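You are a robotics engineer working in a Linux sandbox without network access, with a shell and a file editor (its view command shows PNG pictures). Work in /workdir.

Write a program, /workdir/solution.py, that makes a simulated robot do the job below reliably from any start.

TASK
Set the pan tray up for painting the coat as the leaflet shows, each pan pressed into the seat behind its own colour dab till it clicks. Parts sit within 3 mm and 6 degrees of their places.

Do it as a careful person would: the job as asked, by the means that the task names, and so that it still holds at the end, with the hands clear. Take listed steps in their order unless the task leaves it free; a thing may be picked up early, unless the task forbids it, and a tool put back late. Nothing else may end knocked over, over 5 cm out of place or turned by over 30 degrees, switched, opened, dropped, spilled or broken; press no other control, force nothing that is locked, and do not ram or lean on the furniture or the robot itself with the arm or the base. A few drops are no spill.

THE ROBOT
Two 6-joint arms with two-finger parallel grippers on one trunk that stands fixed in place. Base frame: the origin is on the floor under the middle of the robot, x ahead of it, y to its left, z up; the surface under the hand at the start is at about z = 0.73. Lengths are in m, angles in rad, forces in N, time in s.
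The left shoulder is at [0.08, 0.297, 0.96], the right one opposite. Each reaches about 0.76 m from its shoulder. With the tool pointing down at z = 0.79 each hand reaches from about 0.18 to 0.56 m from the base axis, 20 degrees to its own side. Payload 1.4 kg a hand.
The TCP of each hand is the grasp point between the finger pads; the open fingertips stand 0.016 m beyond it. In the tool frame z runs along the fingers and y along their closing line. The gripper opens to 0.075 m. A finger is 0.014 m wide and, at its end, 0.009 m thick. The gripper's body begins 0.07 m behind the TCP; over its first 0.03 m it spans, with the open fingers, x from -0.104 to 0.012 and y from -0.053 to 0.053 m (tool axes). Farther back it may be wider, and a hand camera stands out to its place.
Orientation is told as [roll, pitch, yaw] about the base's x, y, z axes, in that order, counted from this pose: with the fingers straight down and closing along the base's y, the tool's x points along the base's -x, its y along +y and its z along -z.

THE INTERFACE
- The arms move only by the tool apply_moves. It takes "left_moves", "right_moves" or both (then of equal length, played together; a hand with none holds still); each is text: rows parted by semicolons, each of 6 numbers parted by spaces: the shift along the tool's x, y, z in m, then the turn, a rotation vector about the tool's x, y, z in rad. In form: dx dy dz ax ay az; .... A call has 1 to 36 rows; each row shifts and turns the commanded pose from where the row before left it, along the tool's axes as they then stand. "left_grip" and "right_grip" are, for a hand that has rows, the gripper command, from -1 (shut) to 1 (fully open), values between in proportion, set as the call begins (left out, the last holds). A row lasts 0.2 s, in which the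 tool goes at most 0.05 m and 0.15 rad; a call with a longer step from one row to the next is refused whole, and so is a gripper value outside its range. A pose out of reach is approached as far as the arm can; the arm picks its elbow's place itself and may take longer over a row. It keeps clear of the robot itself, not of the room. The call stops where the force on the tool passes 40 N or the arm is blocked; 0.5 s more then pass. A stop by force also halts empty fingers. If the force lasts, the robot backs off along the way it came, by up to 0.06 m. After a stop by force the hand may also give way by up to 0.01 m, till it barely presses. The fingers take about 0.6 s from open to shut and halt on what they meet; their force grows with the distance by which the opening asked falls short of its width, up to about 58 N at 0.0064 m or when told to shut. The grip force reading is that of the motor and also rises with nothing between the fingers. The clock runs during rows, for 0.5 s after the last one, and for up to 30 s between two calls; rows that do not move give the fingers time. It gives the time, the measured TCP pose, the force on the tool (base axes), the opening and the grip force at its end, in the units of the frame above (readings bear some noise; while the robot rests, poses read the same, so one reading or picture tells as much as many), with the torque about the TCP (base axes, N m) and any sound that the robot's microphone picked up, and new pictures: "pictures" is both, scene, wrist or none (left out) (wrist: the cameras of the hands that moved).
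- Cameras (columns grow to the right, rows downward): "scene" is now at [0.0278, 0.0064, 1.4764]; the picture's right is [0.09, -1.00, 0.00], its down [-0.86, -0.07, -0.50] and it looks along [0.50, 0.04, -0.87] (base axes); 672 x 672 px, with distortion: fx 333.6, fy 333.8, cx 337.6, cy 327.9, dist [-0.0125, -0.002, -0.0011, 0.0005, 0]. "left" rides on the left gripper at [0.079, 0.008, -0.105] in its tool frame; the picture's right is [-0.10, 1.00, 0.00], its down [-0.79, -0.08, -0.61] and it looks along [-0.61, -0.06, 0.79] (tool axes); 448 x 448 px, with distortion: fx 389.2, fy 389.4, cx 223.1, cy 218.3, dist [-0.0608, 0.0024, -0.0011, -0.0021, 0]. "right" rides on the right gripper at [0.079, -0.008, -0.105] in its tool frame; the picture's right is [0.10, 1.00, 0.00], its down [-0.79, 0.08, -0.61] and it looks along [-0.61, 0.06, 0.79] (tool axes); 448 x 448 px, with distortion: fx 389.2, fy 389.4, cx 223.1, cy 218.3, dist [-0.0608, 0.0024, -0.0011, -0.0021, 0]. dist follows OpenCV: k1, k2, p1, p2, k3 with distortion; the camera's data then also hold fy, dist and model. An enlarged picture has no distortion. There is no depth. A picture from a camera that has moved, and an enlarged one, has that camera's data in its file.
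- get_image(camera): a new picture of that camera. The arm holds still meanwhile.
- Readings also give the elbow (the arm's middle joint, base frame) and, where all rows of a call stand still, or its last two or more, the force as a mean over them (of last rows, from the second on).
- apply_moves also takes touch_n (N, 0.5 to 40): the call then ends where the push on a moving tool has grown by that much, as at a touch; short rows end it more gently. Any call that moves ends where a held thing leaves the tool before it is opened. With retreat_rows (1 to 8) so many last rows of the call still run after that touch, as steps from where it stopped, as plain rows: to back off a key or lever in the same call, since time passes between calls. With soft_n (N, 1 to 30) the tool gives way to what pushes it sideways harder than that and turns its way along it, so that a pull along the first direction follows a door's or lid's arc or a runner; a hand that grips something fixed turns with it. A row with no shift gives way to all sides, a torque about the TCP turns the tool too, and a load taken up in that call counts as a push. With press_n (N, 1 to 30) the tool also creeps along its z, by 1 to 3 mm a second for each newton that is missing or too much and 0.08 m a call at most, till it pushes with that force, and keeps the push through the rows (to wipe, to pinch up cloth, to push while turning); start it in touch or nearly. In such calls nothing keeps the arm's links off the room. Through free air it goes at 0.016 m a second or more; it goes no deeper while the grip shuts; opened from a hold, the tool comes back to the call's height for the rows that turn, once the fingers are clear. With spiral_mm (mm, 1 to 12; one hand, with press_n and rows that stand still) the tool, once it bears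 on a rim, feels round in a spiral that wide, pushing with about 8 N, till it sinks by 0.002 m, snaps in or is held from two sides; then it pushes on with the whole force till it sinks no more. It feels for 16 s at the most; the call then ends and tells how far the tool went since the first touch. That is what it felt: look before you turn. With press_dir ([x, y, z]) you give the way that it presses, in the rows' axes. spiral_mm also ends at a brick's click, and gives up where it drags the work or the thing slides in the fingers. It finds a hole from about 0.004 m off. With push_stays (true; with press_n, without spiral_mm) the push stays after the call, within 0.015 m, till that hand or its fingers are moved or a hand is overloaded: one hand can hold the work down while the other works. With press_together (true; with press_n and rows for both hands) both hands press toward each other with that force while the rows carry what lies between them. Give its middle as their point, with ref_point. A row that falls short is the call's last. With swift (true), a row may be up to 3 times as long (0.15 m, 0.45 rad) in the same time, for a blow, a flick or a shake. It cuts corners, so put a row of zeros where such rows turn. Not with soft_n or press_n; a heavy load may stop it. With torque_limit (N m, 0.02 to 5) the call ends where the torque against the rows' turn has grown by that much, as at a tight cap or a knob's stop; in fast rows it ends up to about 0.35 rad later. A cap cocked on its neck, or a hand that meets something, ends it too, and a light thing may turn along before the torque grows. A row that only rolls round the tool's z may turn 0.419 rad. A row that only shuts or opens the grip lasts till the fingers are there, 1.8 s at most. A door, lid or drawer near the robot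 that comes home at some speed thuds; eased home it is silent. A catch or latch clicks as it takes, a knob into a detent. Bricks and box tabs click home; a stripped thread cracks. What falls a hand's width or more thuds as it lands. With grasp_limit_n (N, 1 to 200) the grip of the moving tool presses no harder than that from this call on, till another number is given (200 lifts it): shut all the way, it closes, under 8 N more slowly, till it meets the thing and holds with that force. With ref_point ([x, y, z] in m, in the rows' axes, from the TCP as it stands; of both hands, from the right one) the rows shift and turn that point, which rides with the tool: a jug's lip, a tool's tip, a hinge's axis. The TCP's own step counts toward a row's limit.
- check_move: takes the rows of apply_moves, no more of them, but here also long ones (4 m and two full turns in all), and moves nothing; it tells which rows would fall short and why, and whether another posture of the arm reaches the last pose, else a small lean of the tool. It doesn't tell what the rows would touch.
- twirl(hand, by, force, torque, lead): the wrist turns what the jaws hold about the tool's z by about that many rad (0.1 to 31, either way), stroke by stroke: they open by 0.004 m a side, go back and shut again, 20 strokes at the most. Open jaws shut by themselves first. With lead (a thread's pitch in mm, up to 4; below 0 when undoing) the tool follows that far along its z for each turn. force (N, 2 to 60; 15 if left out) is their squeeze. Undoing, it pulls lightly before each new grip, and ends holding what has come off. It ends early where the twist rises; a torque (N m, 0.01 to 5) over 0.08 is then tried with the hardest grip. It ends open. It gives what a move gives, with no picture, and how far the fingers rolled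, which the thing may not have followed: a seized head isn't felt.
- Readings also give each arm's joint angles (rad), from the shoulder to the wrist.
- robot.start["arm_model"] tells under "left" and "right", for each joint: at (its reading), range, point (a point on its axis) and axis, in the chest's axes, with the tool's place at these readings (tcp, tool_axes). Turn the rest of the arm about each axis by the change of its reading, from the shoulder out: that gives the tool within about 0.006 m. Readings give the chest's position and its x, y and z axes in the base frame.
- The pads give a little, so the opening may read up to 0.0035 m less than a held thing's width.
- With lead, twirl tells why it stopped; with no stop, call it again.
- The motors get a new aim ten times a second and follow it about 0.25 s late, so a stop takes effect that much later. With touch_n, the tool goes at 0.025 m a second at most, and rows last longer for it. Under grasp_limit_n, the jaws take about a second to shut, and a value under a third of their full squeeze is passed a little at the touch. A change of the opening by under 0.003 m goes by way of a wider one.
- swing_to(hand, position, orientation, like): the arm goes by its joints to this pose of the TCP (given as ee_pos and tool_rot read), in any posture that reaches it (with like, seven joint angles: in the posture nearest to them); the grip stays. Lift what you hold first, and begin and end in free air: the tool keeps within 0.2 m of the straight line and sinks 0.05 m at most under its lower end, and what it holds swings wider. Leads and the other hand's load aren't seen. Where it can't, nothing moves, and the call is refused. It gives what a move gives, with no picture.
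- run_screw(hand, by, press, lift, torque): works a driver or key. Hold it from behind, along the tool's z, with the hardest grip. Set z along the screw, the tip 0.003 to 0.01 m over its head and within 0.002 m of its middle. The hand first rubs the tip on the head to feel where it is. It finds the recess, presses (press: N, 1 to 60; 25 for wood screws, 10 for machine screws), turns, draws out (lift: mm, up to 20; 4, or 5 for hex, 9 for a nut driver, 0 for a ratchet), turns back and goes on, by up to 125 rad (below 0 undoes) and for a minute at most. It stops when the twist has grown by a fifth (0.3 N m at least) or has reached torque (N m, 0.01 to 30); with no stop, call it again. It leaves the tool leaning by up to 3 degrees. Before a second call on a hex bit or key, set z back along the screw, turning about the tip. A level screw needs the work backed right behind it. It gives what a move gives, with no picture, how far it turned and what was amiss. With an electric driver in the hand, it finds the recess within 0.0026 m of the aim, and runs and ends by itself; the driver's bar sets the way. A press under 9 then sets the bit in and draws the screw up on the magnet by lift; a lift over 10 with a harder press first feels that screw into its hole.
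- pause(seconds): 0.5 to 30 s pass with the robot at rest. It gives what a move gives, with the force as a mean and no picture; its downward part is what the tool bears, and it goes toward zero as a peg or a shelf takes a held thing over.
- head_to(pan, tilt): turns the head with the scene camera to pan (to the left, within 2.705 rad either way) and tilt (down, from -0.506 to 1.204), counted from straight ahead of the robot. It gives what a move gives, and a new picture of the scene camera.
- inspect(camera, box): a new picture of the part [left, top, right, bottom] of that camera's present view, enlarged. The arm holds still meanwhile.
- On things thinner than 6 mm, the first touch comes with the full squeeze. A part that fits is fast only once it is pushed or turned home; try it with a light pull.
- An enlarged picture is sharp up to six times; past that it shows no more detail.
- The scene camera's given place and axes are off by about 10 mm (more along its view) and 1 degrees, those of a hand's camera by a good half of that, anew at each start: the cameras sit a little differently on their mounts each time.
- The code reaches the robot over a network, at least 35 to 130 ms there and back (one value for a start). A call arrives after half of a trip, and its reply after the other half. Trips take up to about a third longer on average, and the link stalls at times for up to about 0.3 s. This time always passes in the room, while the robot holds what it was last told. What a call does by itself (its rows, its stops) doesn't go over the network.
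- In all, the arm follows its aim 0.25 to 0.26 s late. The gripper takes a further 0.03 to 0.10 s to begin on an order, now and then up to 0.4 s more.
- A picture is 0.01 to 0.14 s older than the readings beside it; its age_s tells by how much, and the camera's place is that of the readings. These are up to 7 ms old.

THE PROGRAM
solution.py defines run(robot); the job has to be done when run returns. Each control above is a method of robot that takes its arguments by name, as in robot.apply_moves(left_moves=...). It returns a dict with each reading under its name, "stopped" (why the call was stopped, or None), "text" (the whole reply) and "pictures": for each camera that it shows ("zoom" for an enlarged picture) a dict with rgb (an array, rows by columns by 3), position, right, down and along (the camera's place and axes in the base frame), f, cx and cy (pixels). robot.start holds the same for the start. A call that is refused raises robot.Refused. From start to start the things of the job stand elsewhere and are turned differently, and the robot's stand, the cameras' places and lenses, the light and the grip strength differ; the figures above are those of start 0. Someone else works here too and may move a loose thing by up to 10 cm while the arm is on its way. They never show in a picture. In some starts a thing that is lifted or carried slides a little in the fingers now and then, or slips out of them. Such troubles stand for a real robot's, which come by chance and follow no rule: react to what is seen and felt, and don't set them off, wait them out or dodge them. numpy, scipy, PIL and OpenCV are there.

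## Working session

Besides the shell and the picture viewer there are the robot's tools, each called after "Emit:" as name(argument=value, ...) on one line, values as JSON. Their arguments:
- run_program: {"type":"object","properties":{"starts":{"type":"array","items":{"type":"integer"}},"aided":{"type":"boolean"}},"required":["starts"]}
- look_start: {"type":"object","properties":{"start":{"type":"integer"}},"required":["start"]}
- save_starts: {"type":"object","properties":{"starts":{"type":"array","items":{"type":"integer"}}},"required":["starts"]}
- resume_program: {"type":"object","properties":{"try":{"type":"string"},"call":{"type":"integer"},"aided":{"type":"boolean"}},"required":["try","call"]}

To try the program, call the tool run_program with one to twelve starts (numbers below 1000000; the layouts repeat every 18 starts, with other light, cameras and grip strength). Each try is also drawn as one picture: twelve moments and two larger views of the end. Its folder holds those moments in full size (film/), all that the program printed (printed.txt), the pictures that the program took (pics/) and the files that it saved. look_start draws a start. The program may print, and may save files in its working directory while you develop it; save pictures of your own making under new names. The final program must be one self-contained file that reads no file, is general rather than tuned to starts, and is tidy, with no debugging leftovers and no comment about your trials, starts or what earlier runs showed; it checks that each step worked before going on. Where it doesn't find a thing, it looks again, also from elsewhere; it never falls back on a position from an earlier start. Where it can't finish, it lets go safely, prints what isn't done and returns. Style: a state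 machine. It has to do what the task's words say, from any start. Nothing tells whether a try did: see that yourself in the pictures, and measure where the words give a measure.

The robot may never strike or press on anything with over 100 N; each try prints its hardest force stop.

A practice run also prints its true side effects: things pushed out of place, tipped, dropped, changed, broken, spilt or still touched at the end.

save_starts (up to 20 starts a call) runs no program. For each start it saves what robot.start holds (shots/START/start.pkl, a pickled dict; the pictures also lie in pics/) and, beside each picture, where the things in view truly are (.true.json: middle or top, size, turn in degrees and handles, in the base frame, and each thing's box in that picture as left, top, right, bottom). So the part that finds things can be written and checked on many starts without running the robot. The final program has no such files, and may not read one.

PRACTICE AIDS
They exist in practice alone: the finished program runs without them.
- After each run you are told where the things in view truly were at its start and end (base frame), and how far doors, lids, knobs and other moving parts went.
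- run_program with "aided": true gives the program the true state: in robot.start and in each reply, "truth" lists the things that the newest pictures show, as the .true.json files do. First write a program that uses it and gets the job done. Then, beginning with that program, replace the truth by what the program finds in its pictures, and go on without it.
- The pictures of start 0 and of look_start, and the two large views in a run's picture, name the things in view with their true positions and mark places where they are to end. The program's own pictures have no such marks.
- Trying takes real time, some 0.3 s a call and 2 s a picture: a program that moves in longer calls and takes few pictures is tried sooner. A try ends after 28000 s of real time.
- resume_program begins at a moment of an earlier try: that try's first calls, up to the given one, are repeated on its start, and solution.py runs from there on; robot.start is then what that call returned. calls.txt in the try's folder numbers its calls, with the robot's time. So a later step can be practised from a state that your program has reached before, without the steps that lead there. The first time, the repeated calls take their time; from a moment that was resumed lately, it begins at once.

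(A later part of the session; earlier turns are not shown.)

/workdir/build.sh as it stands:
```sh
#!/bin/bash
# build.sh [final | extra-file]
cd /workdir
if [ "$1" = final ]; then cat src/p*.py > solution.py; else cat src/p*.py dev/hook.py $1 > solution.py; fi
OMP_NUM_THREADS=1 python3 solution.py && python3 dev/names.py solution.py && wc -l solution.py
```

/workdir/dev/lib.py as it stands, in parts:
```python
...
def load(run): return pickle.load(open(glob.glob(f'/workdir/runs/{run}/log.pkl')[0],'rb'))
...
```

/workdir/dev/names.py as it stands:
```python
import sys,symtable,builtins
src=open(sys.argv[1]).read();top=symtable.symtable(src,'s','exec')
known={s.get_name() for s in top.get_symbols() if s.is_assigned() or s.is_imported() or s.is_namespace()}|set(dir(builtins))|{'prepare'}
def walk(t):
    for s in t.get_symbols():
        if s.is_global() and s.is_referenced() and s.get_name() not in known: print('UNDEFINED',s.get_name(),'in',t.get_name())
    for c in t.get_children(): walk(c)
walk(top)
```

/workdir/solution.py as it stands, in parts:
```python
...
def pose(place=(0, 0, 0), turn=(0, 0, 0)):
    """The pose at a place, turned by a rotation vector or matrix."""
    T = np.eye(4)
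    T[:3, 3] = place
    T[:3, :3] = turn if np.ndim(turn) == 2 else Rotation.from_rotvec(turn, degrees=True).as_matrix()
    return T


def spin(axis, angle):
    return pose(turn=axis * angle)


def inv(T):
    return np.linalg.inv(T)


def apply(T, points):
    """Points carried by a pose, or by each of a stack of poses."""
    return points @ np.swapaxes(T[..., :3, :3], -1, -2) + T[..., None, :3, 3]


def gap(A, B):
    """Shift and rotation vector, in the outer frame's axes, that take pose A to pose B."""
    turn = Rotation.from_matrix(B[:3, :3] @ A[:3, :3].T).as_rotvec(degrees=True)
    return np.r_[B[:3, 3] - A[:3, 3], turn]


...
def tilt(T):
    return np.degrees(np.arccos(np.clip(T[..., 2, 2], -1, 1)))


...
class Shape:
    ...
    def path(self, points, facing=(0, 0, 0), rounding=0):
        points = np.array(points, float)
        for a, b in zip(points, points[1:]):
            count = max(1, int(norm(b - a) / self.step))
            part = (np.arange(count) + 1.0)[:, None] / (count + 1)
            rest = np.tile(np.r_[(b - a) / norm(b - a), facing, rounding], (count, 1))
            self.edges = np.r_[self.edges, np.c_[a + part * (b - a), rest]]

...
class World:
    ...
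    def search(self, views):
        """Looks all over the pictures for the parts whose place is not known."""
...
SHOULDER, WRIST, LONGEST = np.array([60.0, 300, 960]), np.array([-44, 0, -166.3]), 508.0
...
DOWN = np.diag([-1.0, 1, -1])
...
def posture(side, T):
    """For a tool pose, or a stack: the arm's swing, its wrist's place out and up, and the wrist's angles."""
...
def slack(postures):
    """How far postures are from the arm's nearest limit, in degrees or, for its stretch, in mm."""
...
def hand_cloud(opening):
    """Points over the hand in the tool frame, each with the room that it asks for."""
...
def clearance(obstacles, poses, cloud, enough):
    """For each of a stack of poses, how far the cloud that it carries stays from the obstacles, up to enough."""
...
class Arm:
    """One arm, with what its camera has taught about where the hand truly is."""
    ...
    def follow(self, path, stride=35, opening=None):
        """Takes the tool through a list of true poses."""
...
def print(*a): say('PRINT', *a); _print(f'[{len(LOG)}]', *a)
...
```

```bash
cd /workdir; cat > /tmp/q2.py <<'EOF'
import pickle,glob,re,collections,numpy as np,sys,os
sys.path.insert(0,'/workdir')
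import importlib.util, __main__
spec=importlib.util.spec_from_file_location('sol','/workdir/solution.py'); sol=importlib.util.module_from_spec(spec); spec.loader.exec_module(sol)
from scipy.spatial.transform import Rotation
class U(pickle.Unpickler):
    def find_class(s,m,n):
        try: return super().find_class(m,n)
        except Exception: return getattr(sol,n)
def rd(r,a): return sol.pose(1000*np.array(r[a+'_ee_pos']), Rotation.from_euler('xyz',r[a+'_tool_rot']).as_matrix()@sol.DOWN)
for d,idx in (('036_start143',[129]),('042_start151',[69,75,78,79]),('043_start151',[96,98,144,147]),('044_start161',[192,193]),('043_start152',[65,66,67]),('046_start175',[221,222]),('039_start157',[250,251]),('036_start139',[247,248]),('036_start142',[348])):
    f=glob.glob('runs/'+d+'/**/log.pkl',recursive=True)
    P=U(open(f[0],'rb')).load(); L=P['log']
    for i in idx:
        n,k,r=L[i]; a='left' if 'left_moves' in k else 'right'; s=1 if a=='left' else -1
        T=rd(r,a)
        st=[x['name'] for x in P['snap'] if x['call']<=i][-1]
        print(d,i,a,st,'tcp',T[:3,3].round(0),'cam',sol.apply(T,sol.CAMERA*(1,s,1)).round(0),'wrist',sol.apply(T,sol.WRIST).round(0),'back',sol.apply(T,np.array([-104,0,-85.])).round(0),'lean %.0f'%(180-sol.tilt(T)),'slack %.1f'%sol.slack(sol.posture(s,T)),'j',np.round(r[a+'_joint angles'],2))
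EOF
OMP_NUM_THREADS=1 python3 /tmp/q2.py | cut -c1-260; grep -n "ROBOT_FRONT" src/*.py; grep -n "def obstacles" -A16 src/p4*.py
```

```text
036_start143 129 right approach tcp [290. 100. 792.] cam [[193.  35. 854.]] wrist [[266.  80. 961.]] back [[343. 124. 913.]] lean 25 slack 47.3 j [1.08 0.7  0.   1.66 0.39 1.78 0.54]
042_start151 69 left feel tcp [245. 134. 824.] cam [[252. 134. 955.]] wrist [[208.   6. 932.]] back [[208.   5. 831.]] lean 36 slack 26.4 j [ 1.11  0.65  0.    1.92  1.07  1.98 -0.63]
042_start151 75 left feel tcp [245. 135. 823.] cam [[252. 134. 955.]] wrist [[208.   6. 932.]] back [[208.   6. 831.]] lean 36 slack 26.4 j [ 1.1   0.65  0.    1.92  1.07  1.98 -0.63]
042_start151 78 left feel tcp [242. 137. 844.] cam [[251. 135. 975.]] wrist [[207.   7. 950.]] back [[206.   8. 849.]] lean 37 slack 21.9 j [ 1.11  0.61  0.    1.9   1.15  1.98 -0.63]
042_start151 79 left feel tcp [243. 136. 856.] cam [[251. 134. 987.]] wrist [[207.   6. 962.]] back [[206.   7. 861.]] lean 37 slack 19.6 j [ 1.11  0.58  0.    1.88  1.19  1.98 -0.63]
043_start151 96 left feel tcp [246. 137. 814.] cam [[253. 141. 945.]] wrist [[208.  12. 926.]] back [[209.   8. 825.]] lean 35 slack 30.4 j [ 1.1   0.64  0.    1.96  1.    1.98 -0.65]
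043_start151 98 left feel tcp [246. 137. 814.] cam [[253. 141. 945.]] wrist [[208.  12. 926.]] back [[209.   8. 825.]] lean 35 slack 30.4 j [ 1.1   0.64  0.    1.96  1.    1.98 -0.65]
043_start151 144 right feel tcp [234.  12. 787.] cam [[266. -86. 869.]] wrist [[226.  10. 959.]] back [[208.  87. 895.]] lean 15 slack 47.0 j [ 1.08  0.48  0.    2.03  0.41  1.43 -0.75]
043_start151 147 right feel tcp [235.  12. 787.] cam [[266. -86. 869.]] wrist [[226.  10. 958.]] back [[208.  87. 895.]] lean 15 slack 47.0 j [ 1.08  0.48  0.    2.03  0.41  1.43 -0.75]
044_start161 192 right approach tcp [289. 103. 794.] cam [[192.  39. 856.]] wrist [[264.  86. 964.]] back [[342. 130. 915.]] lean 25 slack 46.8 j [1.08 0.71 0.   1.63 0.42 1.79 0.54]
044_start161 193 right approach tcp [290. 103. 794.] cam [[192.  39. 856.]] wrist [[265.  86. 964.]] back [[342. 129. 915.]] lean 25 slack 46.8 j [1.08 0.71 0.   1.63 0.42 1.79 0.54]
043_start152 65 right spot tcp [294. -26. 791.] cam [[312. -13. 921.]] wrist [[236.  99. 894.]] back [[228.  91. 793.]] lean 39 slack 11.9 j [ 1.16  1.08  0.    1.25  1.32  2.03 -0.85]
043_start152 66 right feel tcp [295. -26. 873.] cam [[ 313.  -13. 1002.]] wrist [[237.  99. 976.]] back [[229.  91. 876.]] lean 38 slack 0.3 j [ 1.15  0.93  0.    1.19  1.52  2.03 -0.85]
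043_start152 67 right feel tcp [295. -26. 873.] cam [[ 313.  -14. 1002.]] wrist [[237.  98. 976.]] back [[229.  91. 876.]] lean 38 slack 0.3 j [ 1.15  0.93  0.    1.19  1.52  2.03 -0.85]
046_start175 221 left in approach tcp [483. 362. 930.] cam [[ 414.  327. 1036.]] wrist [[ 525.  383. 1095.]] back [[ 574.  415. 1013.]] lean 2 slack 0.0 j [-0.18  0.89  0.    0.74  1.53  1.58  0.37]
046_start175 222 left in spot tcp [483. 362. 929.] cam [[ 414.  327. 1036.]] wrist [[ 525.  384. 1095.]] back [[ 574.  416. 1012.]] lean 2 slack -0.2 j [-0.18  0.9   0.    0.74  1.53  1.59  0.37]
039_start157 250 left in approach tcp [481. 352. 928.] cam [[ 411.  321. 1035.]] wrist [[ 526.  369. 1093.]] back [[ 576.  398. 1010.]] lean 3 slack 0.2 j [-0.15  0.89  0.    0.76  1.53  1.6   0.33]
039_start157 251 left in spot tcp [482. 352. 929.] cam [[ 411.  321. 1035.]] wrist [[ 526.  368. 1094.]] back [[ 577.  398. 1012.]] lean 2 slack 0.2 j [-0.15  0.89  0.    0.76  1.53  1.6   0.33]
036_start139 247 left in approach tcp [484. 347. 929.] cam [[ 411.  320. 1035.]] wrist [[ 528.  361. 1094.]] back [[ 581.  388. 1012.]] lean 2 slack 0.3 j [-0.13  0.89  0.    0.75  1.52  1.6   0.29]
036_start139 248 left in spot tcp [483. 347. 929.] cam [[ 411.  320. 1035.]] wrist [[ 528.  362. 1094.]] back [[ 580.  388. 1012.]] lean 2 slack 0.3 j [-0.13  0.89  0.    0.75  1.53  1.6   0.29]
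036_start142 348 left in approach tcp [542. 280. 921.] cam [[ 555.  383. 1002.]] wrist [[ 540.  281. 1093.]] back [[ 537.  202. 1030.]] lean 15 slack 0.3 j [ 0.04  0.94  0.    0.67  1.52  1.31 -1.59]
src/p2_shapes.py:6:ROBOT_FRONT = 172.0                         # the edge of the plate that carries the arms
src/p4_world.py:126:                  (pose((0, 0, 825)), (ROBOT_FRONT, 430, 17), False)]
src/p5_arm.py:139:        return np.minimum(slack(posture(self.side, tools)), (tools @ self.mount)[..., 0, 3] - ROBOT_FRONT + 4)
116:    def obstacles(self, but=None):
117-        """All that a hand must keep clear of, as (pose, half size, whether round); table and mat come first."""
118-        found = [(frame @ pose((x, y, top - 50)), (half_x, half_y, 50), False)
119-                 for frame, blocks in ((self.mat, ON_MAT + POSTS), (self.tray, ON_TRAY))
120-                 for x, y, half_x, half_y, top in blocks]
121-        found += [(part.T, part.shape.half, part.shape.round)
122-                  for part in self.parts if part is not but and part.T is not None]
123-        found += [(self.leaflet @ pose((30, 0, 150)), (35, 215, 160), False),
124-                  (self.leaflet @ spin(Y, -LEAFLET_SLANT) @ pose((100, 0, 75)), (35, 215, 75), False),  # its stand
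125-                  (self.mat @ pose((430, 740, 200)), (300, 300, 600), False),       # the shelf
126-                  (pose((0, 0, 825)), (ROBOT_FRONT, 430, 17), False)]
127-        return found + [(pose((60, y, 930)), (62, 62, 90), True) for y in (-300, 300)]
128-
129-    def misfit(self, view, part, T):
130-        """How little the colour seen at a pose is that of the part."""
131-        spots = apply(T, part.shape.skin)
132-        spots = spots[view.shows(spots)]
```

View /workdir/runs/045_start175/film.png

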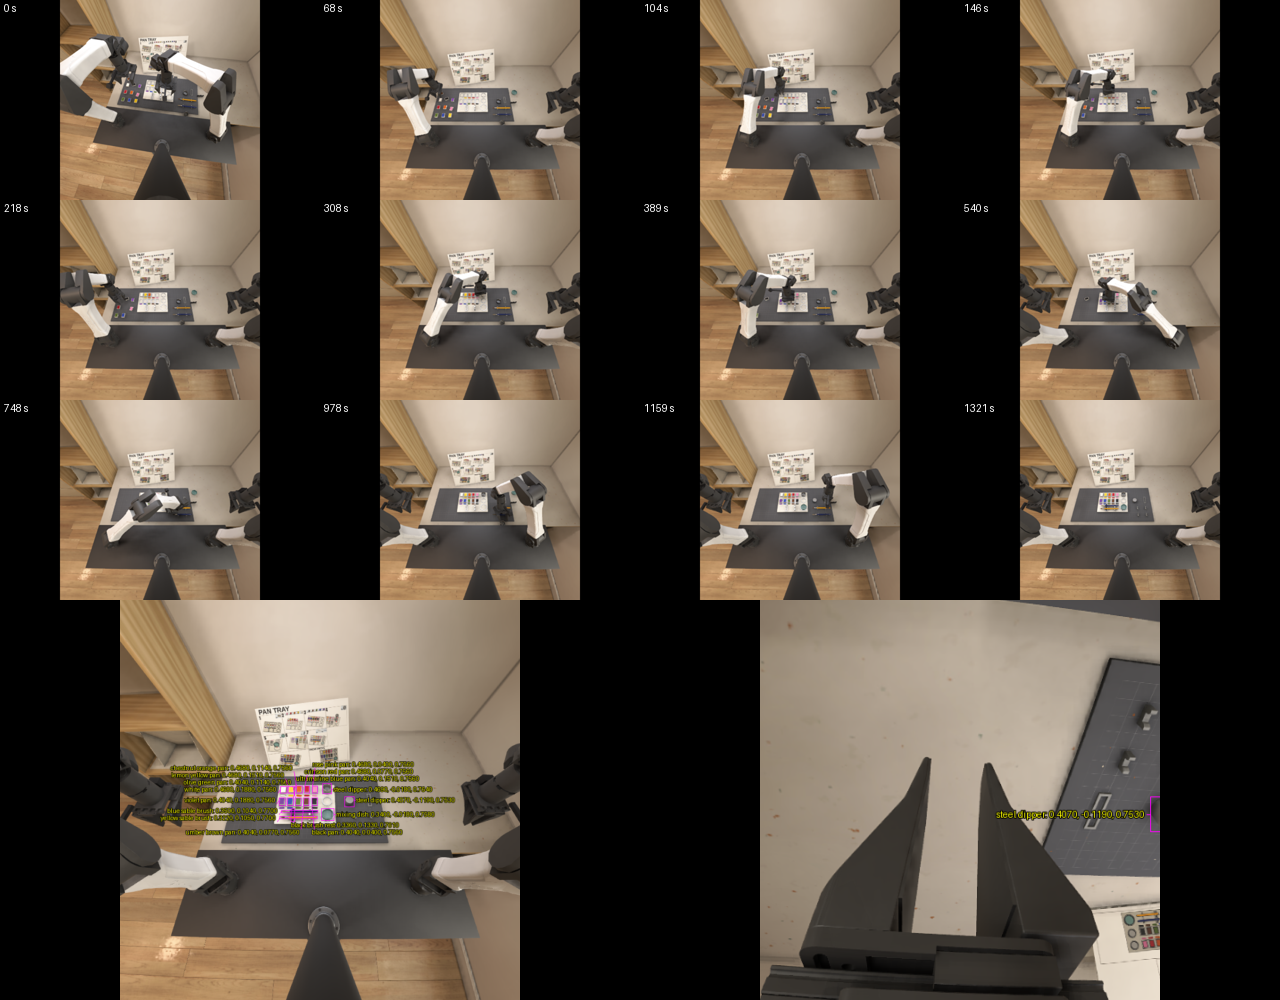

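```bash
cd /workdir; ls runs/045_start175/pics | wc -l; ls runs/045_start175/pics | sed -n '1,6p'; cat > /tmp/q3.py <<'EOF'
import json,glob,os,numpy as np
fs=sorted(glob.glob('runs/045_start175/pics/*.json'))
print(len(fs)); print(open(fs[10]).read()[:900])
EOF
python3 /tmp/q3.py; awk '$2>520 && $2<1000 {printf "%s:%s%s ", $1,$2,($4=="apply_moves"?"":"("$4")")}' runs/045_start175/calls.txt
```

```text
346
000_left.json
000_left.png
000_right.json
000_right.png
000_scene.json
000_scene.png
173
{"position": [0.3474, 0.3891, 0.9103], "right": [0.0968, 0.9949, 0.0281], "down": [0.8081, -0.0951, 0.5813], "along": [0.581, -0.0335, -0.8132], "f": 389.2, "cx": 223.1, "cy": 218.3, "fy": 389.4, "dist": [-0.0608, 0.0024, -0.0011, -0.0021, 0], "model": "radial", "age_s": 0.028}
283:520.1 284:521.2 285:522.2 286:523.6 287:524.4 288:527.8 289:528.6 290:531.0 291:532.0 292:532.9 293:534.2 294:535.2 295:536.3 296:537.3 297:538.3 298:539.4 299:540.4 300:541.4 301:543.2 302:544.1 303:551.5 304:555.8 305:556.6 306:558.7 307:559.7 308:560.5 309:561.9 310:562.9 311:563.9 312:565.3 313:566.1 314:573.0 315:573.8 316:575.4 317:576.2 318:577.5 319:578.5 320:579.5 321:580.6 322:581.6 323:582.6 324:583.8 325:584.9 326:586.7 327:587.7 328:588.5 329:596.3 330:601.6 331:602.5 332:604.6 333:605.7 334:606.5 335:608.7 336:609.7 337:610.8 338:611.8 339:612.8 340:614.4 341:615.8 342:616.6 343:623.7 344:624.6 345:626.0 346:626.9 347:628.3 348:629.3 349:630.3 350:631.4 351:632.4 352:633.4 353:634.4 354:635.4 355:636.5 356:637.5 357:638.5 358:639.5 359:640.3 360:641.8 361:642.9 362:644.7 363:645.5 364:656.0 365:663.7 366:664.5 367:667.0 368:668.0 369:669.1 370:669.9 371:672.4 372:673.4 373:674.4 374:675.5 375:676.5 376:677.5 377:678.5 378:680.1 379:681.5 380:682.3 381:684.8 382:686.6 383:687.4 384:689.7 385:690.7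 386:691.8 387:692.8 388:694.0 389:695.2 390:696.2 391:697.3 392:698.6 393:700.5 394:701.5 395:708.9 396:709.0(inspect) 397:709.2(inspect) 398:725.9 399:726.7 400:729.2 401:730.4 402:731.4 403:732.2 404:734.5 405:735.5 406:737.0 407:738.4 408:739.2 409:747.6 410:748.5 411:752.0 412:759.5 413:760.3 414:762.3 415:763.3 416:764.3 417:765.3 418:766.4 419:767.4 420:768.4 421:769.5 422:770.5 423:771.5 424:772.5 425:774.4 426:775.6 427:782.9 428:783.0(inspect) 429:783.1(inspect) 430:798.5 431:799.3 432:804.5 433:805.3 434:808.3 435:809.3 436:810.3 437:811.4 438:812.4 439:813.4 440:814.4 441:815.5 442:816.5 443:817.5 444:818.5 445:819.5 446:820.6 447:821.6 448:823.2 449:825.0 450:825.1(inspect) 451:825.3(inspect) 452:856.3 453:861.4 454:862.2 455:864.3 456:872.1 457:873.1 458:873.9 459:876.0 460:876.1(inspect) 461:876.3(inspect) 462:900.8 463:903.5 464:910.3 465:912.9 466:913.0(inspect) 467:913.2(inspect) 468:947.4 469:948.2 470:950.2 471:978.1 472:978.9 473:980.7 474:982.0 475:982.9 476:985.1 477:986.1 478:987.1 479:988.1 480:989.2 481:990.2 482:991.2 483:992.2 484:993.2 485:994.3 486:995.3 487:996.9 488:997.7 
```

```bash
cd /workdir; cat > /tmp/q3.py <<'EOF'
import json,glob,os,numpy as np,cv2
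fs=sorted(glob.glob('runs/045_start175/pics/*.json'))
sel=[]
for k,f in enumerate(fs):
    j=json.load(open(f)); n=os.path.basename(f)[:-5]
    sel.append((n,j))
i0=[k for k,(n,j) in enumerate(sel) if 'zoom' in n]
print([sel[k][0] for k in i0])
for n,j in sel[92:128]: print(n,np.round(np.array(j['position'])*1000),np.round(j['along'],2))
EOF
python3 /tmp/q3.py
```

```text
['005_zoom', '006_zoom', '007_zoom', '008_zoom', '312_zoom', '313_zoom', '440_zoom', '441_zoom', '473_zoom', '474_zoom', '496_zoom', '497_zoom', '507_zoom', '508_zoom', '514_zoom', '515_zoom', '555_zoom', '556_zoom', '587_zoom', '588_zoom', '750_zoom', '751_zoom']
408_left [ 182. -152.  938.] [ 0.29 -0.06 -0.95]
412_left [ 193. -147.  927.] [ 0.21 -0.07 -0.97]
423_left [ 195. -151.  903.] [ 0.2  -0.05 -0.98]
426_left [ 209. -147.  921.] [ 0.13 -0.09 -0.99]
440_zoom [  28.   -0. 1476.] [ 0.5  -0.   -0.87]
441_zoom [  28.   -0. 1476.] [ 0.5  -0.   -0.87]
443_left [ 192. -150.  939.] [ 0.23 -0.06 -0.97]
447_left [ 203. -148.  922.] [ 0.14 -0.06 -0.99]
452_left [ 204. -150.  914.] [ 0.13 -0.05 -0.99]
455_left [404. -36. 931.] [-0.04  0.09 -1.  ]
458_left [ 219. -148.  923.] [ 0.05 -0.09 -0.99]
473_zoom [  28.   -0. 1476.] [ 0.5  -0.   -0.87]
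474_zoom [  28.   -0. 1476.] [ 0.5  -0.   -0.87]
477_left [ 177. -156.  934.] [ 0.3  -0.03 -0.95]
479_left [ 170. -127.  934.] [ 0.33 -0.28 -0.9 ]
496_zoom [  28.   -0. 1476.] [ 0.5  -0.   -0.87]
497_zoom [  28.   -0. 1476.] [ 0.5  -0.   -0.87]
501_right [ 451. -199.  940.] [ 0.1   0.7  -0.71]
502_right [ 451. -199.  940.] [ 0.1   0.7  -0.71]
505_left [ 142. -108.  986.] [ 0.38 -0.08 -0.92]
507_zoom [  28.   -0. 1476.] [ 0.5  -0.   -0.87]
508_zoom [  28.   -0. 1476.] [ 0.5  -0.   -0.87]
514_zoom [  28.   -0. 1476.] [ 0.5  -0.   -0.87]
515_zoom [  28.   -0. 1476.] [ 0.5  -0.   -0.87]
517_right [ 186. -198. 1002.] [ 0.18  0.28 -0.94]
518_right [ 186. -198. 1002.] [ 0.18  0.28 -0.94]
521_right [ 203. -177.  939.] [ 0.06  0.1  -0.99]
522_right [ 203. -177.  939.] [ 0.06  0.1  -0.99]
524_right [ 206. -181.  925.] [ 0.05  0.16 -0.99]
537_right [ 205. -183.  915.] [ 0.04  0.17 -0.98]
539_right [320.  12. 800.] [ 0.55 -0.83 -0.1 ]
555_zoom [  28.   -0. 1476.] [ 0.5  -0.   -0.87]
556_zoom [  28.   -0. 1476.] [ 0.5  -0.   -0.87]
559_right [ 396. -138.  942.] [ 0.04  0.09 -1.  ]
560_right [ 396. -138.  942.] [ 0.04  0.09 -1.  ]
562_right [ 397. -138.  937.] [ 0.03  0.08 -1.  ]
```

```bash
cd /workdir; cat > /tmp/q4.py <<'EOF'
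import cv2,numpy as np,sys
d='runs/045_start175/pics/'
names=['408_left','412_left','423_left','426_left','443_left','452_left','455_left','458_left','479_left','502_right','537_right','539_right']
ims=[]
for n in names:
    im=cv2.imread(d+n+'.png'); im=np.uint8(255*(im/255.)**0.8); im=cv2.resize(im,(400,400)); cv2.putText(im,n,(5,20),0,0.6,(0,255,255),2); ims.append(im)
cv2.imwrite('/tmp/v.jpg',np.vstack([np.hstack(ims[k:k+4]) for k in range(0,12,4)]),[1,88])
EOF
python3 /tmp/q4.py; cat runs/046_start175/printed.txt; grep -n "dipper" -A12 runs/046_start175/trace.txt | grep -v "bearing\|MOVE" | cut -c1-170 | tail -40
```

```text
real 1351 cpu 147 calls 524 catches 10 pops 0
138:[272 t509.0] == back dipper at [ 402. -164.  753.] tilt 0: right c1.5 w38/52 lean 0,0 slack 50,28 
139-[274 t514.9]   spot 0.85 d [-1.6  0.3  1.9  0.2  0.4  0. ] err [  5.8 -10.7  -2.1  -1.1  -0.1  -1.2]
140-[278 t520.1]   spot 0.84 d [-0.3  1.5 -0.2 -0.   0.  -0. ] err [ 5.6 -9.  -2.3 -1.2 -0.1 -1.2]
141-[283 t527.1]   feel 0.89 w 37.5 grip-plan [-0.9  0.4  0.1 -0.  -0.2 -0. ]
142-[285 t534.8]   feel 0.89 w 37.5 grip-plan [-0.8  0.4  0.2 -0.  -0.2 -0. ]
144-[288 t538.7]   feel 0.85 w 37.5 grip-plan [-0.9  0.4  0.3 -0.  -0.2 -0. ]
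146-[300 t551.5]   sink 12 miss [-0.1  0.6  0.4] lead [  1.6  -2.7 -15.8] Fz 6.3
147-[301 t552.3]   feel 0.86 w 37.5 grip-plan [-0.9  0.4  0.4 -0.  -0.2 -0. ]
149-[302 t553.9]   pressed: clicked False eased False
--
152:[307 t569.4] == front dipper at [ 214. -174.  750.] tilt 20: left c12.4 w38/52 lean 22,40 slack 35,20 via [256. 170. 753.]
153-[309 t577.8]   spot 0.84 d [-3.6 -2.9 -3.  -0.   0.   0. ] err [ -5.8 -11.   -2.6  -1.3  -2.4  -0.3]
154-[312 t581.9]   spot 0.83 d [-1.8 -0.5  0.6  0.1  0.  -0. ] err [ -7.5 -11.5  -1.9  -1.3  -2.4  -0.3]
155-[319 t591.3]   feel 0.68 w 36.8 grip-plan [ 3.9 -0.3 -0.4  0.1  1.4  0.1]
156-[321 t598.1]   feel 0.74 w 36.8 grip-plan [ 3.9 -0.3  0.2  0.1  1.2  0.1]
157-[332 t611.8]   sink 10 miss [ 0.8 -1.8  2.8] lead [ -1.8   6.  -13.6] Fz 6.7
158-[338 t621.8] survey tray [405.6   70.11] 0.85  missing [] doubted []
159:[338 t621.8] == front dipper at [260. 168. 753.] tilt 0: left c1.4 w38/52 lean 0,0 slack 40,30 
160-[340 t634.0]   spot 0.83 d [-0.3 -1.5 -1.3 -0.7  0.   0. ] err [-2.6 -9.  -0.6 -1.9 -2.4 -0.3]
161-[342 t637.1]   spot 0.81 d [-0.5 -1.1  0.  -0.1  0.  -0. ] err [-2.9 -9.8 -0.5 -2.  -2.4 -0.3]
162-[348 t645.3]   feel 0.80 w 37.7 grip-plan [-1.1 -0.   0.8 -0.4 -0.4 -0. ]
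163-[350 t650.4]   feel 0.89 w 37.7 grip-plan [-1.1 -0.   1.  -0.4 -0.5 -0. ]
165-[352 t653.0]   feel 0.87 w 37.7 grip-plan [-1.2 -0.   1.2 -0.4 -0.5 -0. ]
167-[364 t665.8]   sink 12 miss [ 1.7  0.6 -0.4] lead [ -4.7   1.  -14.7] Fz 6.9
168-[365 t666.6]   feel 0.87 w 37.7 grip-plan [-1.2 -0.1  1.2 -0.4 -0.9 -0. ]
170-[366 t668.3]   pressed: clicked False eased False
```

View /tmp/v.jpg

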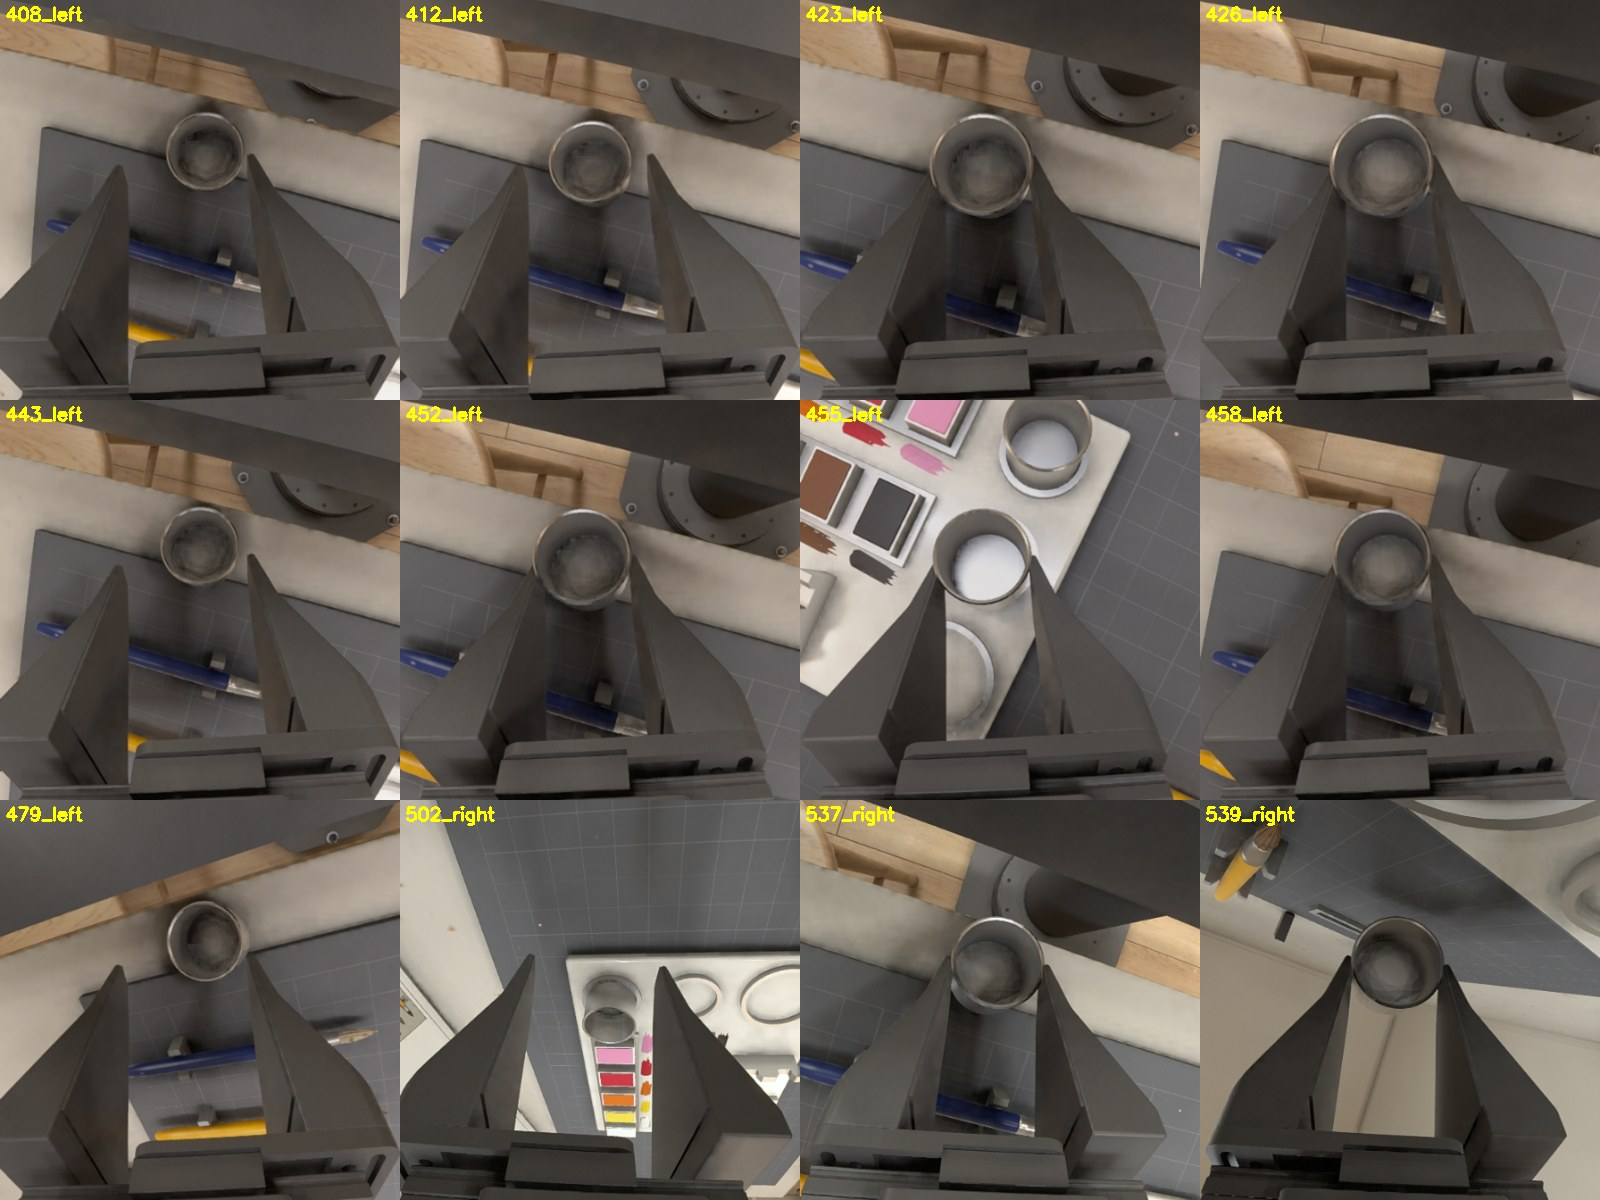

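```bash
cd /workdir; cat > dev/m1.py <<'EOF'


import pickle
def run(robot):
    rng = np.random.default_rng(1)
    def call(c, **k): return getattr(robot, c)(**k)
    arms = [Arm(n, robot.start, call) for n in ("left", "right")]
    for a in arms: a.follow([a.rest])
    out = []
    def row(A, B):
        s = gap(pose(), inv(A) @ B)
        return " ".join(f"{v:.6f}" for v in np.r_[s[:3] / 1000, np.radians(s[3:])])
    for arm in arms:
        arm.follow([pose((330, 200 * arm.side, 930), DOWN)])
        n = 0
        while n < 170:
            R = spin(Z, rng.uniform(0, 360)) @ spin(Y, rng.uniform(0, 50)) @ spin(Z, rng.uniform(0, 360)) @ pose((0, 0, 0), DOWN)
            y, z = rng.uniform(-260, 330) * arm.side, rng.uniform(745, 930)
            Ts = np.array([pose((x, y, z), R[:3, :3]) for x in np.arange(390, 150, -7.)])
            if slack(posture(arm.side, Ts[:26])).min() < 3: continue
            n += 1
            rows = [row(A, B) for A, B in zip([arm.read] + list(Ts[:-1]), Ts)]
            try:
                r = robot.check_move(**{arm.name + "_moves": ";".join(rows)})
                out.append((arm.side, Ts, r["text"]))
                if n < 3: print({k: v for k, v in r.items() if k != 'pictures'})
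            except robot.Refused as e:
                print("refused", e)
        arm.follow([arm.rest])
    pickle.dump(out, open("map.pkl", "wb"))
EOF
cat src/p*.py dev/m1.py > solution.py; python3 solution.py && echo ok
```

```text
ok
```

Emit:
run_program(starts=[13], aided=true)

```text
start 13: the program ran to its end; ended at 51 s after 346 calls; force stops 0; side effects: none; picture: runs/047_start13/film.png
truly, at the start (base frame, m): steel dipper middle [0.397, -0.154, 0.753], turned -24.0 degrees; steel dipper middle [0.209, -0.164, 0.75], turned -55.0 degrees; mixing dish middle [0.503, -0.32, 0.739], turned -2.0 degrees; black brush rest middle [0.39, -0.29, 0.747], turned 10.0 degrees; blue sable brush middle [0.276, -0.172, 0.751], turned 180.0 degrees; yellow sable brush middle [0.336, -0.172, 0.751], turned 180.0 degrees; olive green pan middle [0.27, 0.385, 0.745], turned -90.0 degrees; ultramarine blue pan middle [0.27, 0.327, 0.745], turned -90.0 degrees; lemon yellow pan middle [0.27, 0.269, 0.745], turned -90.0 degrees; crimson red pan middle [0.345, 0.385, 0.745], turned -90.0 degrees; chestnut orange pan middle [0.345, 0.327, 0.745], turned -90.0 degrees; rose pink pan middle [0.33, 0.267, 0.745], turned -99.0 degrees; white pan middle [0.42, 0.385, 0.745], turned -90.0 degrees; black pan middle [0.431, 0.327, 0.745], turned -159.0 degrees; violet pan middle [0.42, 0.269, 0.745], turned -90.0 degrees; umber brown pan middle [0.488, 0.392, 0.745], turned -138.0 degrees
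truly, at the end (base frame, m): steel dipper middle [0.397, -0.154, 0.753], turned -24.0 degrees; steel dipper middle [0.209, -0.164, 0.75], turned -55.0 degrees; mixing dish middle [0.503, -0.32, 0.739], turned -2.0 degrees; black brush rest middle [0.39, -0.29, 0.747], turned 10.0 degrees; blue sable brush middle [0.276, -0.172, 0.751], turned 180.0 degrees; yellow sable brush middle [0.336, -0.172, 0.751], turned 180.0 degrees; olive green pan middle [0.27, 0.385, 0.745], turned -90.0 degrees; ultramarine blue pan middle [0.27, 0.327, 0.745], turned -90.0 degrees; lemon yellow pan middle [0.27, 0.269, 0.745], turned -90.0 degrees; crimson red pan middle [0.345, 0.385, 0.745], turned -90.0 degrees; chestnut orange pan middle [0.345, 0.327, 0.745], turned -90.0 degrees; rose pink pan middle [0.33, 0.267, 0.745], turned -99.0 degrees; white pan middle [0.42, 0.385, 0.745], turned -90.0 degrees; black pan middle [0.431, 0.327, 0.745], turned -159.0 degrees; violet pan middle [0.42, 0.269, 0.745], turned -90.0 degrees; umber brown pan middle [0.488, 0.392, 0.745], turned -138.0 degrees
, 32, 33, 34, 35 (row 28: the arm would meet the robot's body; short by 0.004 m and 0.0 rad; no clear posture reaches the last pose from here)", 'truth': [{'name': 'steel dipper', 'centre': [0.397, -0.154, 0.753], 'size': [0.039, 0.038, 0.03], 'yaw': -24.0, 'tilt': 0, 'foot_top_z': [0.738, 0.768]}, {'name': 'steel dipper', 'centre': [0.209, -0.164, 0.75], 'size': [0.039, 0.038, 0.03], 'yaw': -55.0, 'tilt': 20, 'foot_top_z': [0.727, 0.774]}, {'name': 'mixing dish', 'centre': [0.503, -0.32, 0.739], 'size': [0.052, 0.052, 0.018], 'yaw': -2.0, 'tilt': 0, 'foot_top_z': [0.73, 0.748]}, {'name': 'black brush rest', 'centre': [0.39, -0.29, 0.747], 'size': [0.008, 0.054, 0.024], 'yaw': 10.0, 'tilt':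 11, 'foot_top_z': [0.73, 0.763]}, {'name': 'blue sable brush', 'centre': [0.276, -0.172, 0.751], 'size': [0.01, 0.01, 0.16], 'yaw': 180.0, 'tilt': 90, 'foot_top_z': [0.745, 0.757]}, {'name': 'yellow sable brush', 'centre': [0.336, -0.172, 0.751], 'size': [0.01, 0.01, 0.16], 'yaw': 180.0, 'tilt': 90, 'foot_top_z': [0.745, 0.757]}, {'name': 'olive green pan', 'centre': [0.27, 0.385, 0.745], 'size': [0.024, 0.034, 0.014], 'yaw': -90.0, 'tilt': 0, 'foot_top_z': [0.738, 0.752]}, {'name': 'ultramarine blue pan', 'centre': [0.27, 0.327, 0.745], 'size': [0.024, 0.034, 0.014], 'yaw': -90.0, 'tilt': 0, 'foot_top_z': [0.738, 0.752]}, {'name': 'lemon yellow pan', 'centre': [0.27, 0.269, 0.745], 'size': [0.024, 0.034, 0.014], 'yaw': -90.0, 'tilt': 0, 'foot_top_z': [0.738, 0.752]}, {'name': 'crimson red pan', 'centre': [0.345, 0.385, 0.745], 'size': [0.024, 0.034, 0.014], 'yaw': -90.0, 'tilt': 0, 'foot_top_z': [0.738, 0.752]}, {'name': 'chestnut orange pan', 'centre': [0.345, 0.327, 0.745], 'size': [0.024, 0.034, 0.014], 'yaw': -90.0, 'tilt': 0, 'foot_top_z': [0.738, 0.752]}, {'name': 'rose pink pan', 'centre': [0.33, 0.267, 0.745], 'size': [0.024, 0.034, 0.014], 'yaw': -99.0, 'tilt': 0, 'foot_top_z': [0.738, 0.752]}, {'name': 'white pan', 'centre': [0.42, 0.385, 0.745], 'size': [0.024, 0.034, 0.014], 'yaw': -90.0, 'tilt': 0, 'foot_top_z': [0.738, 0.752]}, {'name': 'black pan', 'centre': [0.431, 0.327, 0.745], 'size': [0.024, 0.034, 0.014], 'yaw': -159.0, 'tilt': 0, 'foot_top_z': [0.738, 0.752]}, {'name': 'violet pan', 'centre': [0.42, 0.269, 0.745], 'size': [0.024, 0.034, 0.014], 'yaw': -90.0, 'tilt': 0, 'foot_top_z': [0.738, 0.752]}, {'name': 'umber brown pan', 'centre': [0.488, 0.392, 0.745], 'size': [0.024, 0.034, 0.014], 'yaw': -138.0, 'tilt': 0, 'foot_top_z': [0.738, 0.752]}]}
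```

```bash
cd /workdir; ./build.sh final >/dev/null; cat > /tmp/q5.py <<'EOF'
import pickle,re,numpy as np,sys,collections
sys.path.insert(0,'/workdir')
from solution import *
D=pickle.load(open('runs/047_start13/map.pkl','rb'))
print(len(D), D[0][2][:300])
why=collections.Counter(); B=[]
for s,Ts,t in D:
    m=re.search(r'\(row (\d+): ([^;]*)',t)
    why[m[2] if m else None]+=1
    if m and 'body' in m[2] and int(m[1])>2: B.append((s,Ts[int(m[1])-2],Ts[int(m[1])-1]))
print(why)
plate=[(pose((0,0,825)),(172,430,17),False)]
cl=hand_cloud(75)
rows=[]
for s,ok,bad in B:
    c=clearance(plate,np.array([ok,bad]),cl,80)
    P=apply(bad,cl[:,:3]); d=np.sqrt((np.clip(abs(P-(0,0,825))-(172,430,17),0,None)**2).sum(1))-cl[:,3]
    k=d.argmin()
    rows.append((c[0],c[1],s,*bad[:3,3],*cl[k,:3],*P[k]))
rows=np.array(rows); np.set_printoptions(suppress=True,precision=0,linewidth=150)
print(np.percentile(rows[:,1],[0,5,25,50,75,90,95,100]))
print(rows[np.argsort(-rows[:,1])][:25]); print(rows[np.argsort(rows[:,1])][:8])
pickle.dump(B,open('/tmp/B.pkl','wb'))
EOF
OMP_NUM_THREADS=1 python3 /tmp/q5.py
```

```text
340 left hand would fall short: row 19, 20, 21, 22, 23, 24, 25, 26, 27, 28, 29, 30, 31, 32, 33, 34, 35 (row 19: the arm would meet the robot's body; short by 0.007 m and 0.0 rad; no clear posture reaches the last pose from here)
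Counter({"the arm would meet the robot's body": 295, None: 42, 'joint 6 at its end (1 is at the shoulder)': 3})
[-29. -21. -15.  -9.   3.  17.  32.  65.]
[[  65.   65.    1.  187.  319.  923.    7.   38.   16.  149.  319.  907.]
 [  65.   63.    1.  180.  215.  923.    7.   38.   16.  192.  248.  901.]
 [  58.   57.    1.  152.  220.  916.   -7.   38.   16.  180.  194.  898.]
 [  56.   56.   -1.  173. -318.  914.    7.  -46.   16.  127. -326.  898.]
 [  52.   52.    1.  187.  211.  910.    7.  -38.   16.  160.  185.  894.]
 [  51.   51.    1.  194.  290.  913.    7.   46.   16.  149.  282.  893.]
 [  51.   49.    1.  208.  224.  909.    7.  -46.   16.  181.  186.  891.]
 [  49.   47.    1.  180.  315.  903.    7.   38.   16.  197.  346.  881.]
 [  50.   46.   -1.  250. -270.  901.    8.  -62.  -40.  196. -318.  884.]
 [  50.   45.    1.  215.  293.  897.    7.  -46.   16.  197.  250.  880.]
 [  41.   41.    1.  187.  279.  925.   -7.  -46.   16.  162.  273.  883.]
 [  38.   35.   -1.  201. -181.  921.    7.  -46.   16.  182. -191.  876.]
 [  35.   35.    1.  187.  284.  890.    7.  -38.   16.  156.  259.  877.]
 [  34.   34.   -1.  187. -313.  911.    7.   46.   16.  158. -292.  876.]
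 [  38.   33.    1.  166.  287.  889.   -7.   38.   16.  196.  274.  864.]
 [  36.   31.   -1.  159. -281.  893.  -32.  -38.    4.  191. -253.  867.]
 [  31.   31.   -1.  173. -279.  894.    7.  -46.   16.  141. -311.  873.]
 [  28.   28.   -1.  152. -141.  912.    7.   46.   16.  129. -155.  870.]
 [  34.   27.   -1.  215. -290.  821.    8.  -56.  -18.  200. -343.  842.]
 [  27.   27.    1.  208.  197.  891.  -32.   48.    4.  157.  211.  869.]
 [  25.   25.   -1.  166. -217.  891.    7.  -46.   16.  160. -260.  867.]
 [  29.   23.   -1.  208. -239.  842.    8.  -54.  -11.  193. -292.  851.]
 [  22.   22.    1.  152.  -35.  897.   -7.  -46.   16.  120.  -16.  864.]
 [  29.   22.   -1.  201. -246.  866.    7.   46.   16.  192. -199.  851.]
 [  21.   21.   -1.  152. -215.  878.    7.   38.   16.  183. -195.  859.]]
[[ -22.  -29.    1.  257. -128.  766.   83.   -8. -110.  163.  -53.  833.]
 [ -18.  -25.   -1.  208.  -85.  782.   10.   35.  -72.  166.  -37.  832.]
 [ -24.  -25.    1.  236.  318.  782.   10.   23. -105.  166.  376.  840.]
 [ -25.  -25.    1.  250.  204.  755.   83.   -8. -110.  183.  292.  837.]
 [ -21.  -24.   -1.  180.  -35.  756.   10.  -53.  -72.  153.  -83.  827.]
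 [ -23.  -23.    1.  215.  213.  780.   10.  -35.  -72.  167.  160.  817.]
 [ -18.  -23.   -1.  222. -242.  751.  -44.    0. -166.  207. -377.  856.]
 [ -17.  -22.   -1.  306.  212.  824. -102.  -23. -105.  162.  241.  840.]]
```

```bash
cd /workdir; cat > /tmp/q6.py <<'EOF'
import pickle,re,numpy as np,sys,collections
sys.path.insert(0,'/workdir')
from solution import *
B=pickle.load(open('/tmp/B.pkl','rb'))
plate=[(pose((0,0,825)),(172,430,17),False)]
cyl=[(pose((60, y, 930)), (62, 62, 90), True) for y in (-300, 300)]
cl=hand_cloud(75)
np.set_printoptions(suppress=True,precision=0,linewidth=170)
rows=[]
for s,ok,bad in B:
    c=clearance(plate,bad[None],cl,120)[0]; c2=clearance(cyl,bad[None],cl,120)[0]
    P=apply(bad,cl[:,:3]); d=np.sqrt((np.clip(abs(P-(0,0,825))-(172,430,17),0,None)**2).sum(1))-cl[:,3]
    k=d.argmin()
    d2=np.hypot(P[:,0]-60,abs(P[:,1])-300)-62-cl[:,3]; k2=d2.argmin()
    rows.append((c,c2,s,*bad[:3,3],*cl[k,:3],*P[k],*cl[k2,:3],*apply(bad,WRIST),slack(posture(s,bad))))
rows=np.array(rows)
both=np.minimum(rows[:,0],rows[:,1])
print('both',np.percentile(both,[0,5,25,50,75,90,95,100]))
far=rows[:,1]>60
print('plate only',far.sum(),np.percentile(rows[far,0],[0,5,25,50,75,90,95,100]))
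for lab,m in (('finger',rows[:,8]>-60),('body',(rows[:,8]<-60)&(rows[:,6]<20)&(rows[:,8]>-150)),('cam',rows[:,6]>20),('wrist',rows[:,8]<-150)):
    mm=m&far
    if mm.any(): print(lab,mm.sum(),np.percentile(rows[mm,0],[0,25,50,75,100]))
print(rows[np.argsort(-both)][:30])
EOF
OMP_NUM_THREADS=1 python3 /tmp/q6.py
```

```text
Traceback (most recent call last):
  File "/tmp/q6.py", line 16, in <module>
    rows=np.array(rows)
ValueError: setting an array element with a sequence. The requested array has an inhomogeneous shape after 2 dimensions. The detected shape was (295, 17) + inhomogeneous part.
```

```bash
cd /workdir; sed -i 's/\*apply(bad,WRIST),/*apply(bad,WRIST)[0],/' /tmp/q6.py; OMP_NUM_THREADS=1 python3 /tmp/q6.py
```

```text
both [-39. -25. -17. -12.  -4.   5.  13.  22.]
plate only 152 [-29. -21. -16. -11.  -3.   5.  13.  22.]
finger 80 [-17. -10.  -5.   3.  22.]
body 46 [-25. -19. -17. -15.   5.]
cam 22 [-29. -15. -10.  -4.   4.]
wrist 4 [-22. -21. -20. -18. -13.]
[[  22.   75.    1.  152.  -35.  897.   -7.  -46.   16.  120.  -16.  864. -102.   70. -105.   58.  -83. 1033.   19.]
 [  20.   91.    1.  166.   72.  887.    7.   46.   16.  151.  113.  862.   10.   70. -105.  181.  106. 1055.   37.]
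 [  18.   46.   -1.  187.  121.  885.    7.   46.   16.  152.  145.  860. -102.   70. -105.  154.  127. 1054.   31.]
 [  18.   21.    1.  201.  247.  873.    7.   38.   16.  162.  252.  860.   10.   70. -105.  225.  280. 1040.   28.]
 [  18.   55.    1.  187.  179.  870.   -7.   38.   16.  168.  214.  860.   10.   70. -105.  256.  198. 1027.   29.]
 [  18.  120.    1.  173.  -36.  879.    7.   46.   16.  152.    5.  860.   83.   -8. -110.  201.  -13. 1047.   32.]
 [  17.   51.   -1.  159. -140.  877.    7.   46.   16.  157.  -94.  859.   10.  -70. -105.  188. -134. 1047.   35.]
 [  17.  109.    1.  180.  -32.  904.   -7.   46.   16.  166.  -16.  859.  -44.    0. -166.  158.  102. 1010.   12.]
 [  16.   71.    1.  257.   71.  889.  -59.  -58.  -25.  181.   96.  857.  -44.    0. -166.  144.  138. 1000.   11.]
 [  16.   56.   -1.  201. -193.  860.    7.   38.   16.  160. -200.  858.    8.   66.  -55.  274. -234. 1011.   26.]
 [  15.   55.    1.  152.   58.  901.    7.   46.   16.  162.   80.  857.   83.    8. -110.  204.  160. 1030.   22.]
 [  15.   18.    1.  194.  183.  876.   -7.  -46.   16.  170.  143.  857.   83.    8. -110.  229.  144. 1040.   35.]
 [  14.   99.   -1.  201. -139.  863.   -7.   38.   16.  161. -133.  856.   83.    8. -110.  239.  -93. 1024.   31.]
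 [  14.  116.   -1.  229.    9.  867.  -32.   48.    4.  184.  -21.  850. -102.  -70. -105.  133.   53. 1003.   31.]
 [  14.   52.   -1.  166. -174.  889.   -7.  -46.   16.  181. -144.  852.  -36.   54.  -11.  129.  -73. 1022.   14.]
 [  13.  117.   -1.  201.  -48.  861.  -32.  -38.    4.  176.  -90.  854. -102.  -70. -105.  288. -135.  981.   18.]
 [  13.   43.    1.  208.  123.  826.    8.  -54.  -11.  183.   78.  849.   83.    8. -110.  181.  187.  983.    8.]
 [  13.  120.    1.  173.  -16.  872.    7.  -46.   16.  156.  -59.  855. -102.  -70. -105.  132.    1. 1038.   32.]
 [  12.   90.   -1.  208.  -64.  895.  -32.   48.    4.  177.  -39.  853.   83.    8. -110.   84.  -12. 1002.   24.]
 [  11.  120.    1.  208.  -43.  879.  -16.  -48.    4.  175.  -16.  852. -102.   53.  -72.  154.   32. 1024.   36.]
 [  11.  120.    1.  201.  -30.  867.    7.  -38.   16.  162.  -31.  853. -102.  -70. -105.  215.  -32. 1038.   44.]
 [  10.  120.    1.  271.  -71.  830.  -73.  -62.  -40.  170.  -75.  854. -102.   18.  -72.  209.  -50.  990.   42.]
 [   9.   78.    1.  187.   87.  876.    7.   46.   16.  154.  113.  851. -102.   70. -105.  173.  119. 1044.   13.]
 [   8.  120.    1.  173.  -19.  891.    7.   46.   16.  163.    8.  850.  -44.    0. -166.  110.   58. 1031.   18.]
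 [   8.    9.   -1.  257.  228.  860.  -59.   58.  -25.  173.  245.  851. -102.   70. -105.  152.  171.  984.   30.]
 [   8.   42.   -1.  201. -246.  870.  -32.   38.    4.  168. -215.  850.    7.   46.   16.  237. -115.  976.   20.]
 [   6.   19.   -1.  250. -289.  837.  -45.   56.  -18.  178. -277.  846. -102.   70. -105.  206. -261. 1001.   14.]
 [   6.   58.    1.  257. -158.  837.  -59.  -58.  -25.  175. -181.  848. -102.  -53.  -72.  193. -143.  996.   36.]
 [   5.  120.    1.  194.   -1.  862.    7.   38.   16.  166.   26.  847.   83.   -8. -110.  216.    6. 1032.   17.]
 [   5.  120.    1.  180.  -45.  841.   10.   53.  -72.  181.   45.  852.  -44.    0. -166.  192.   67.  970.   24.]]
```

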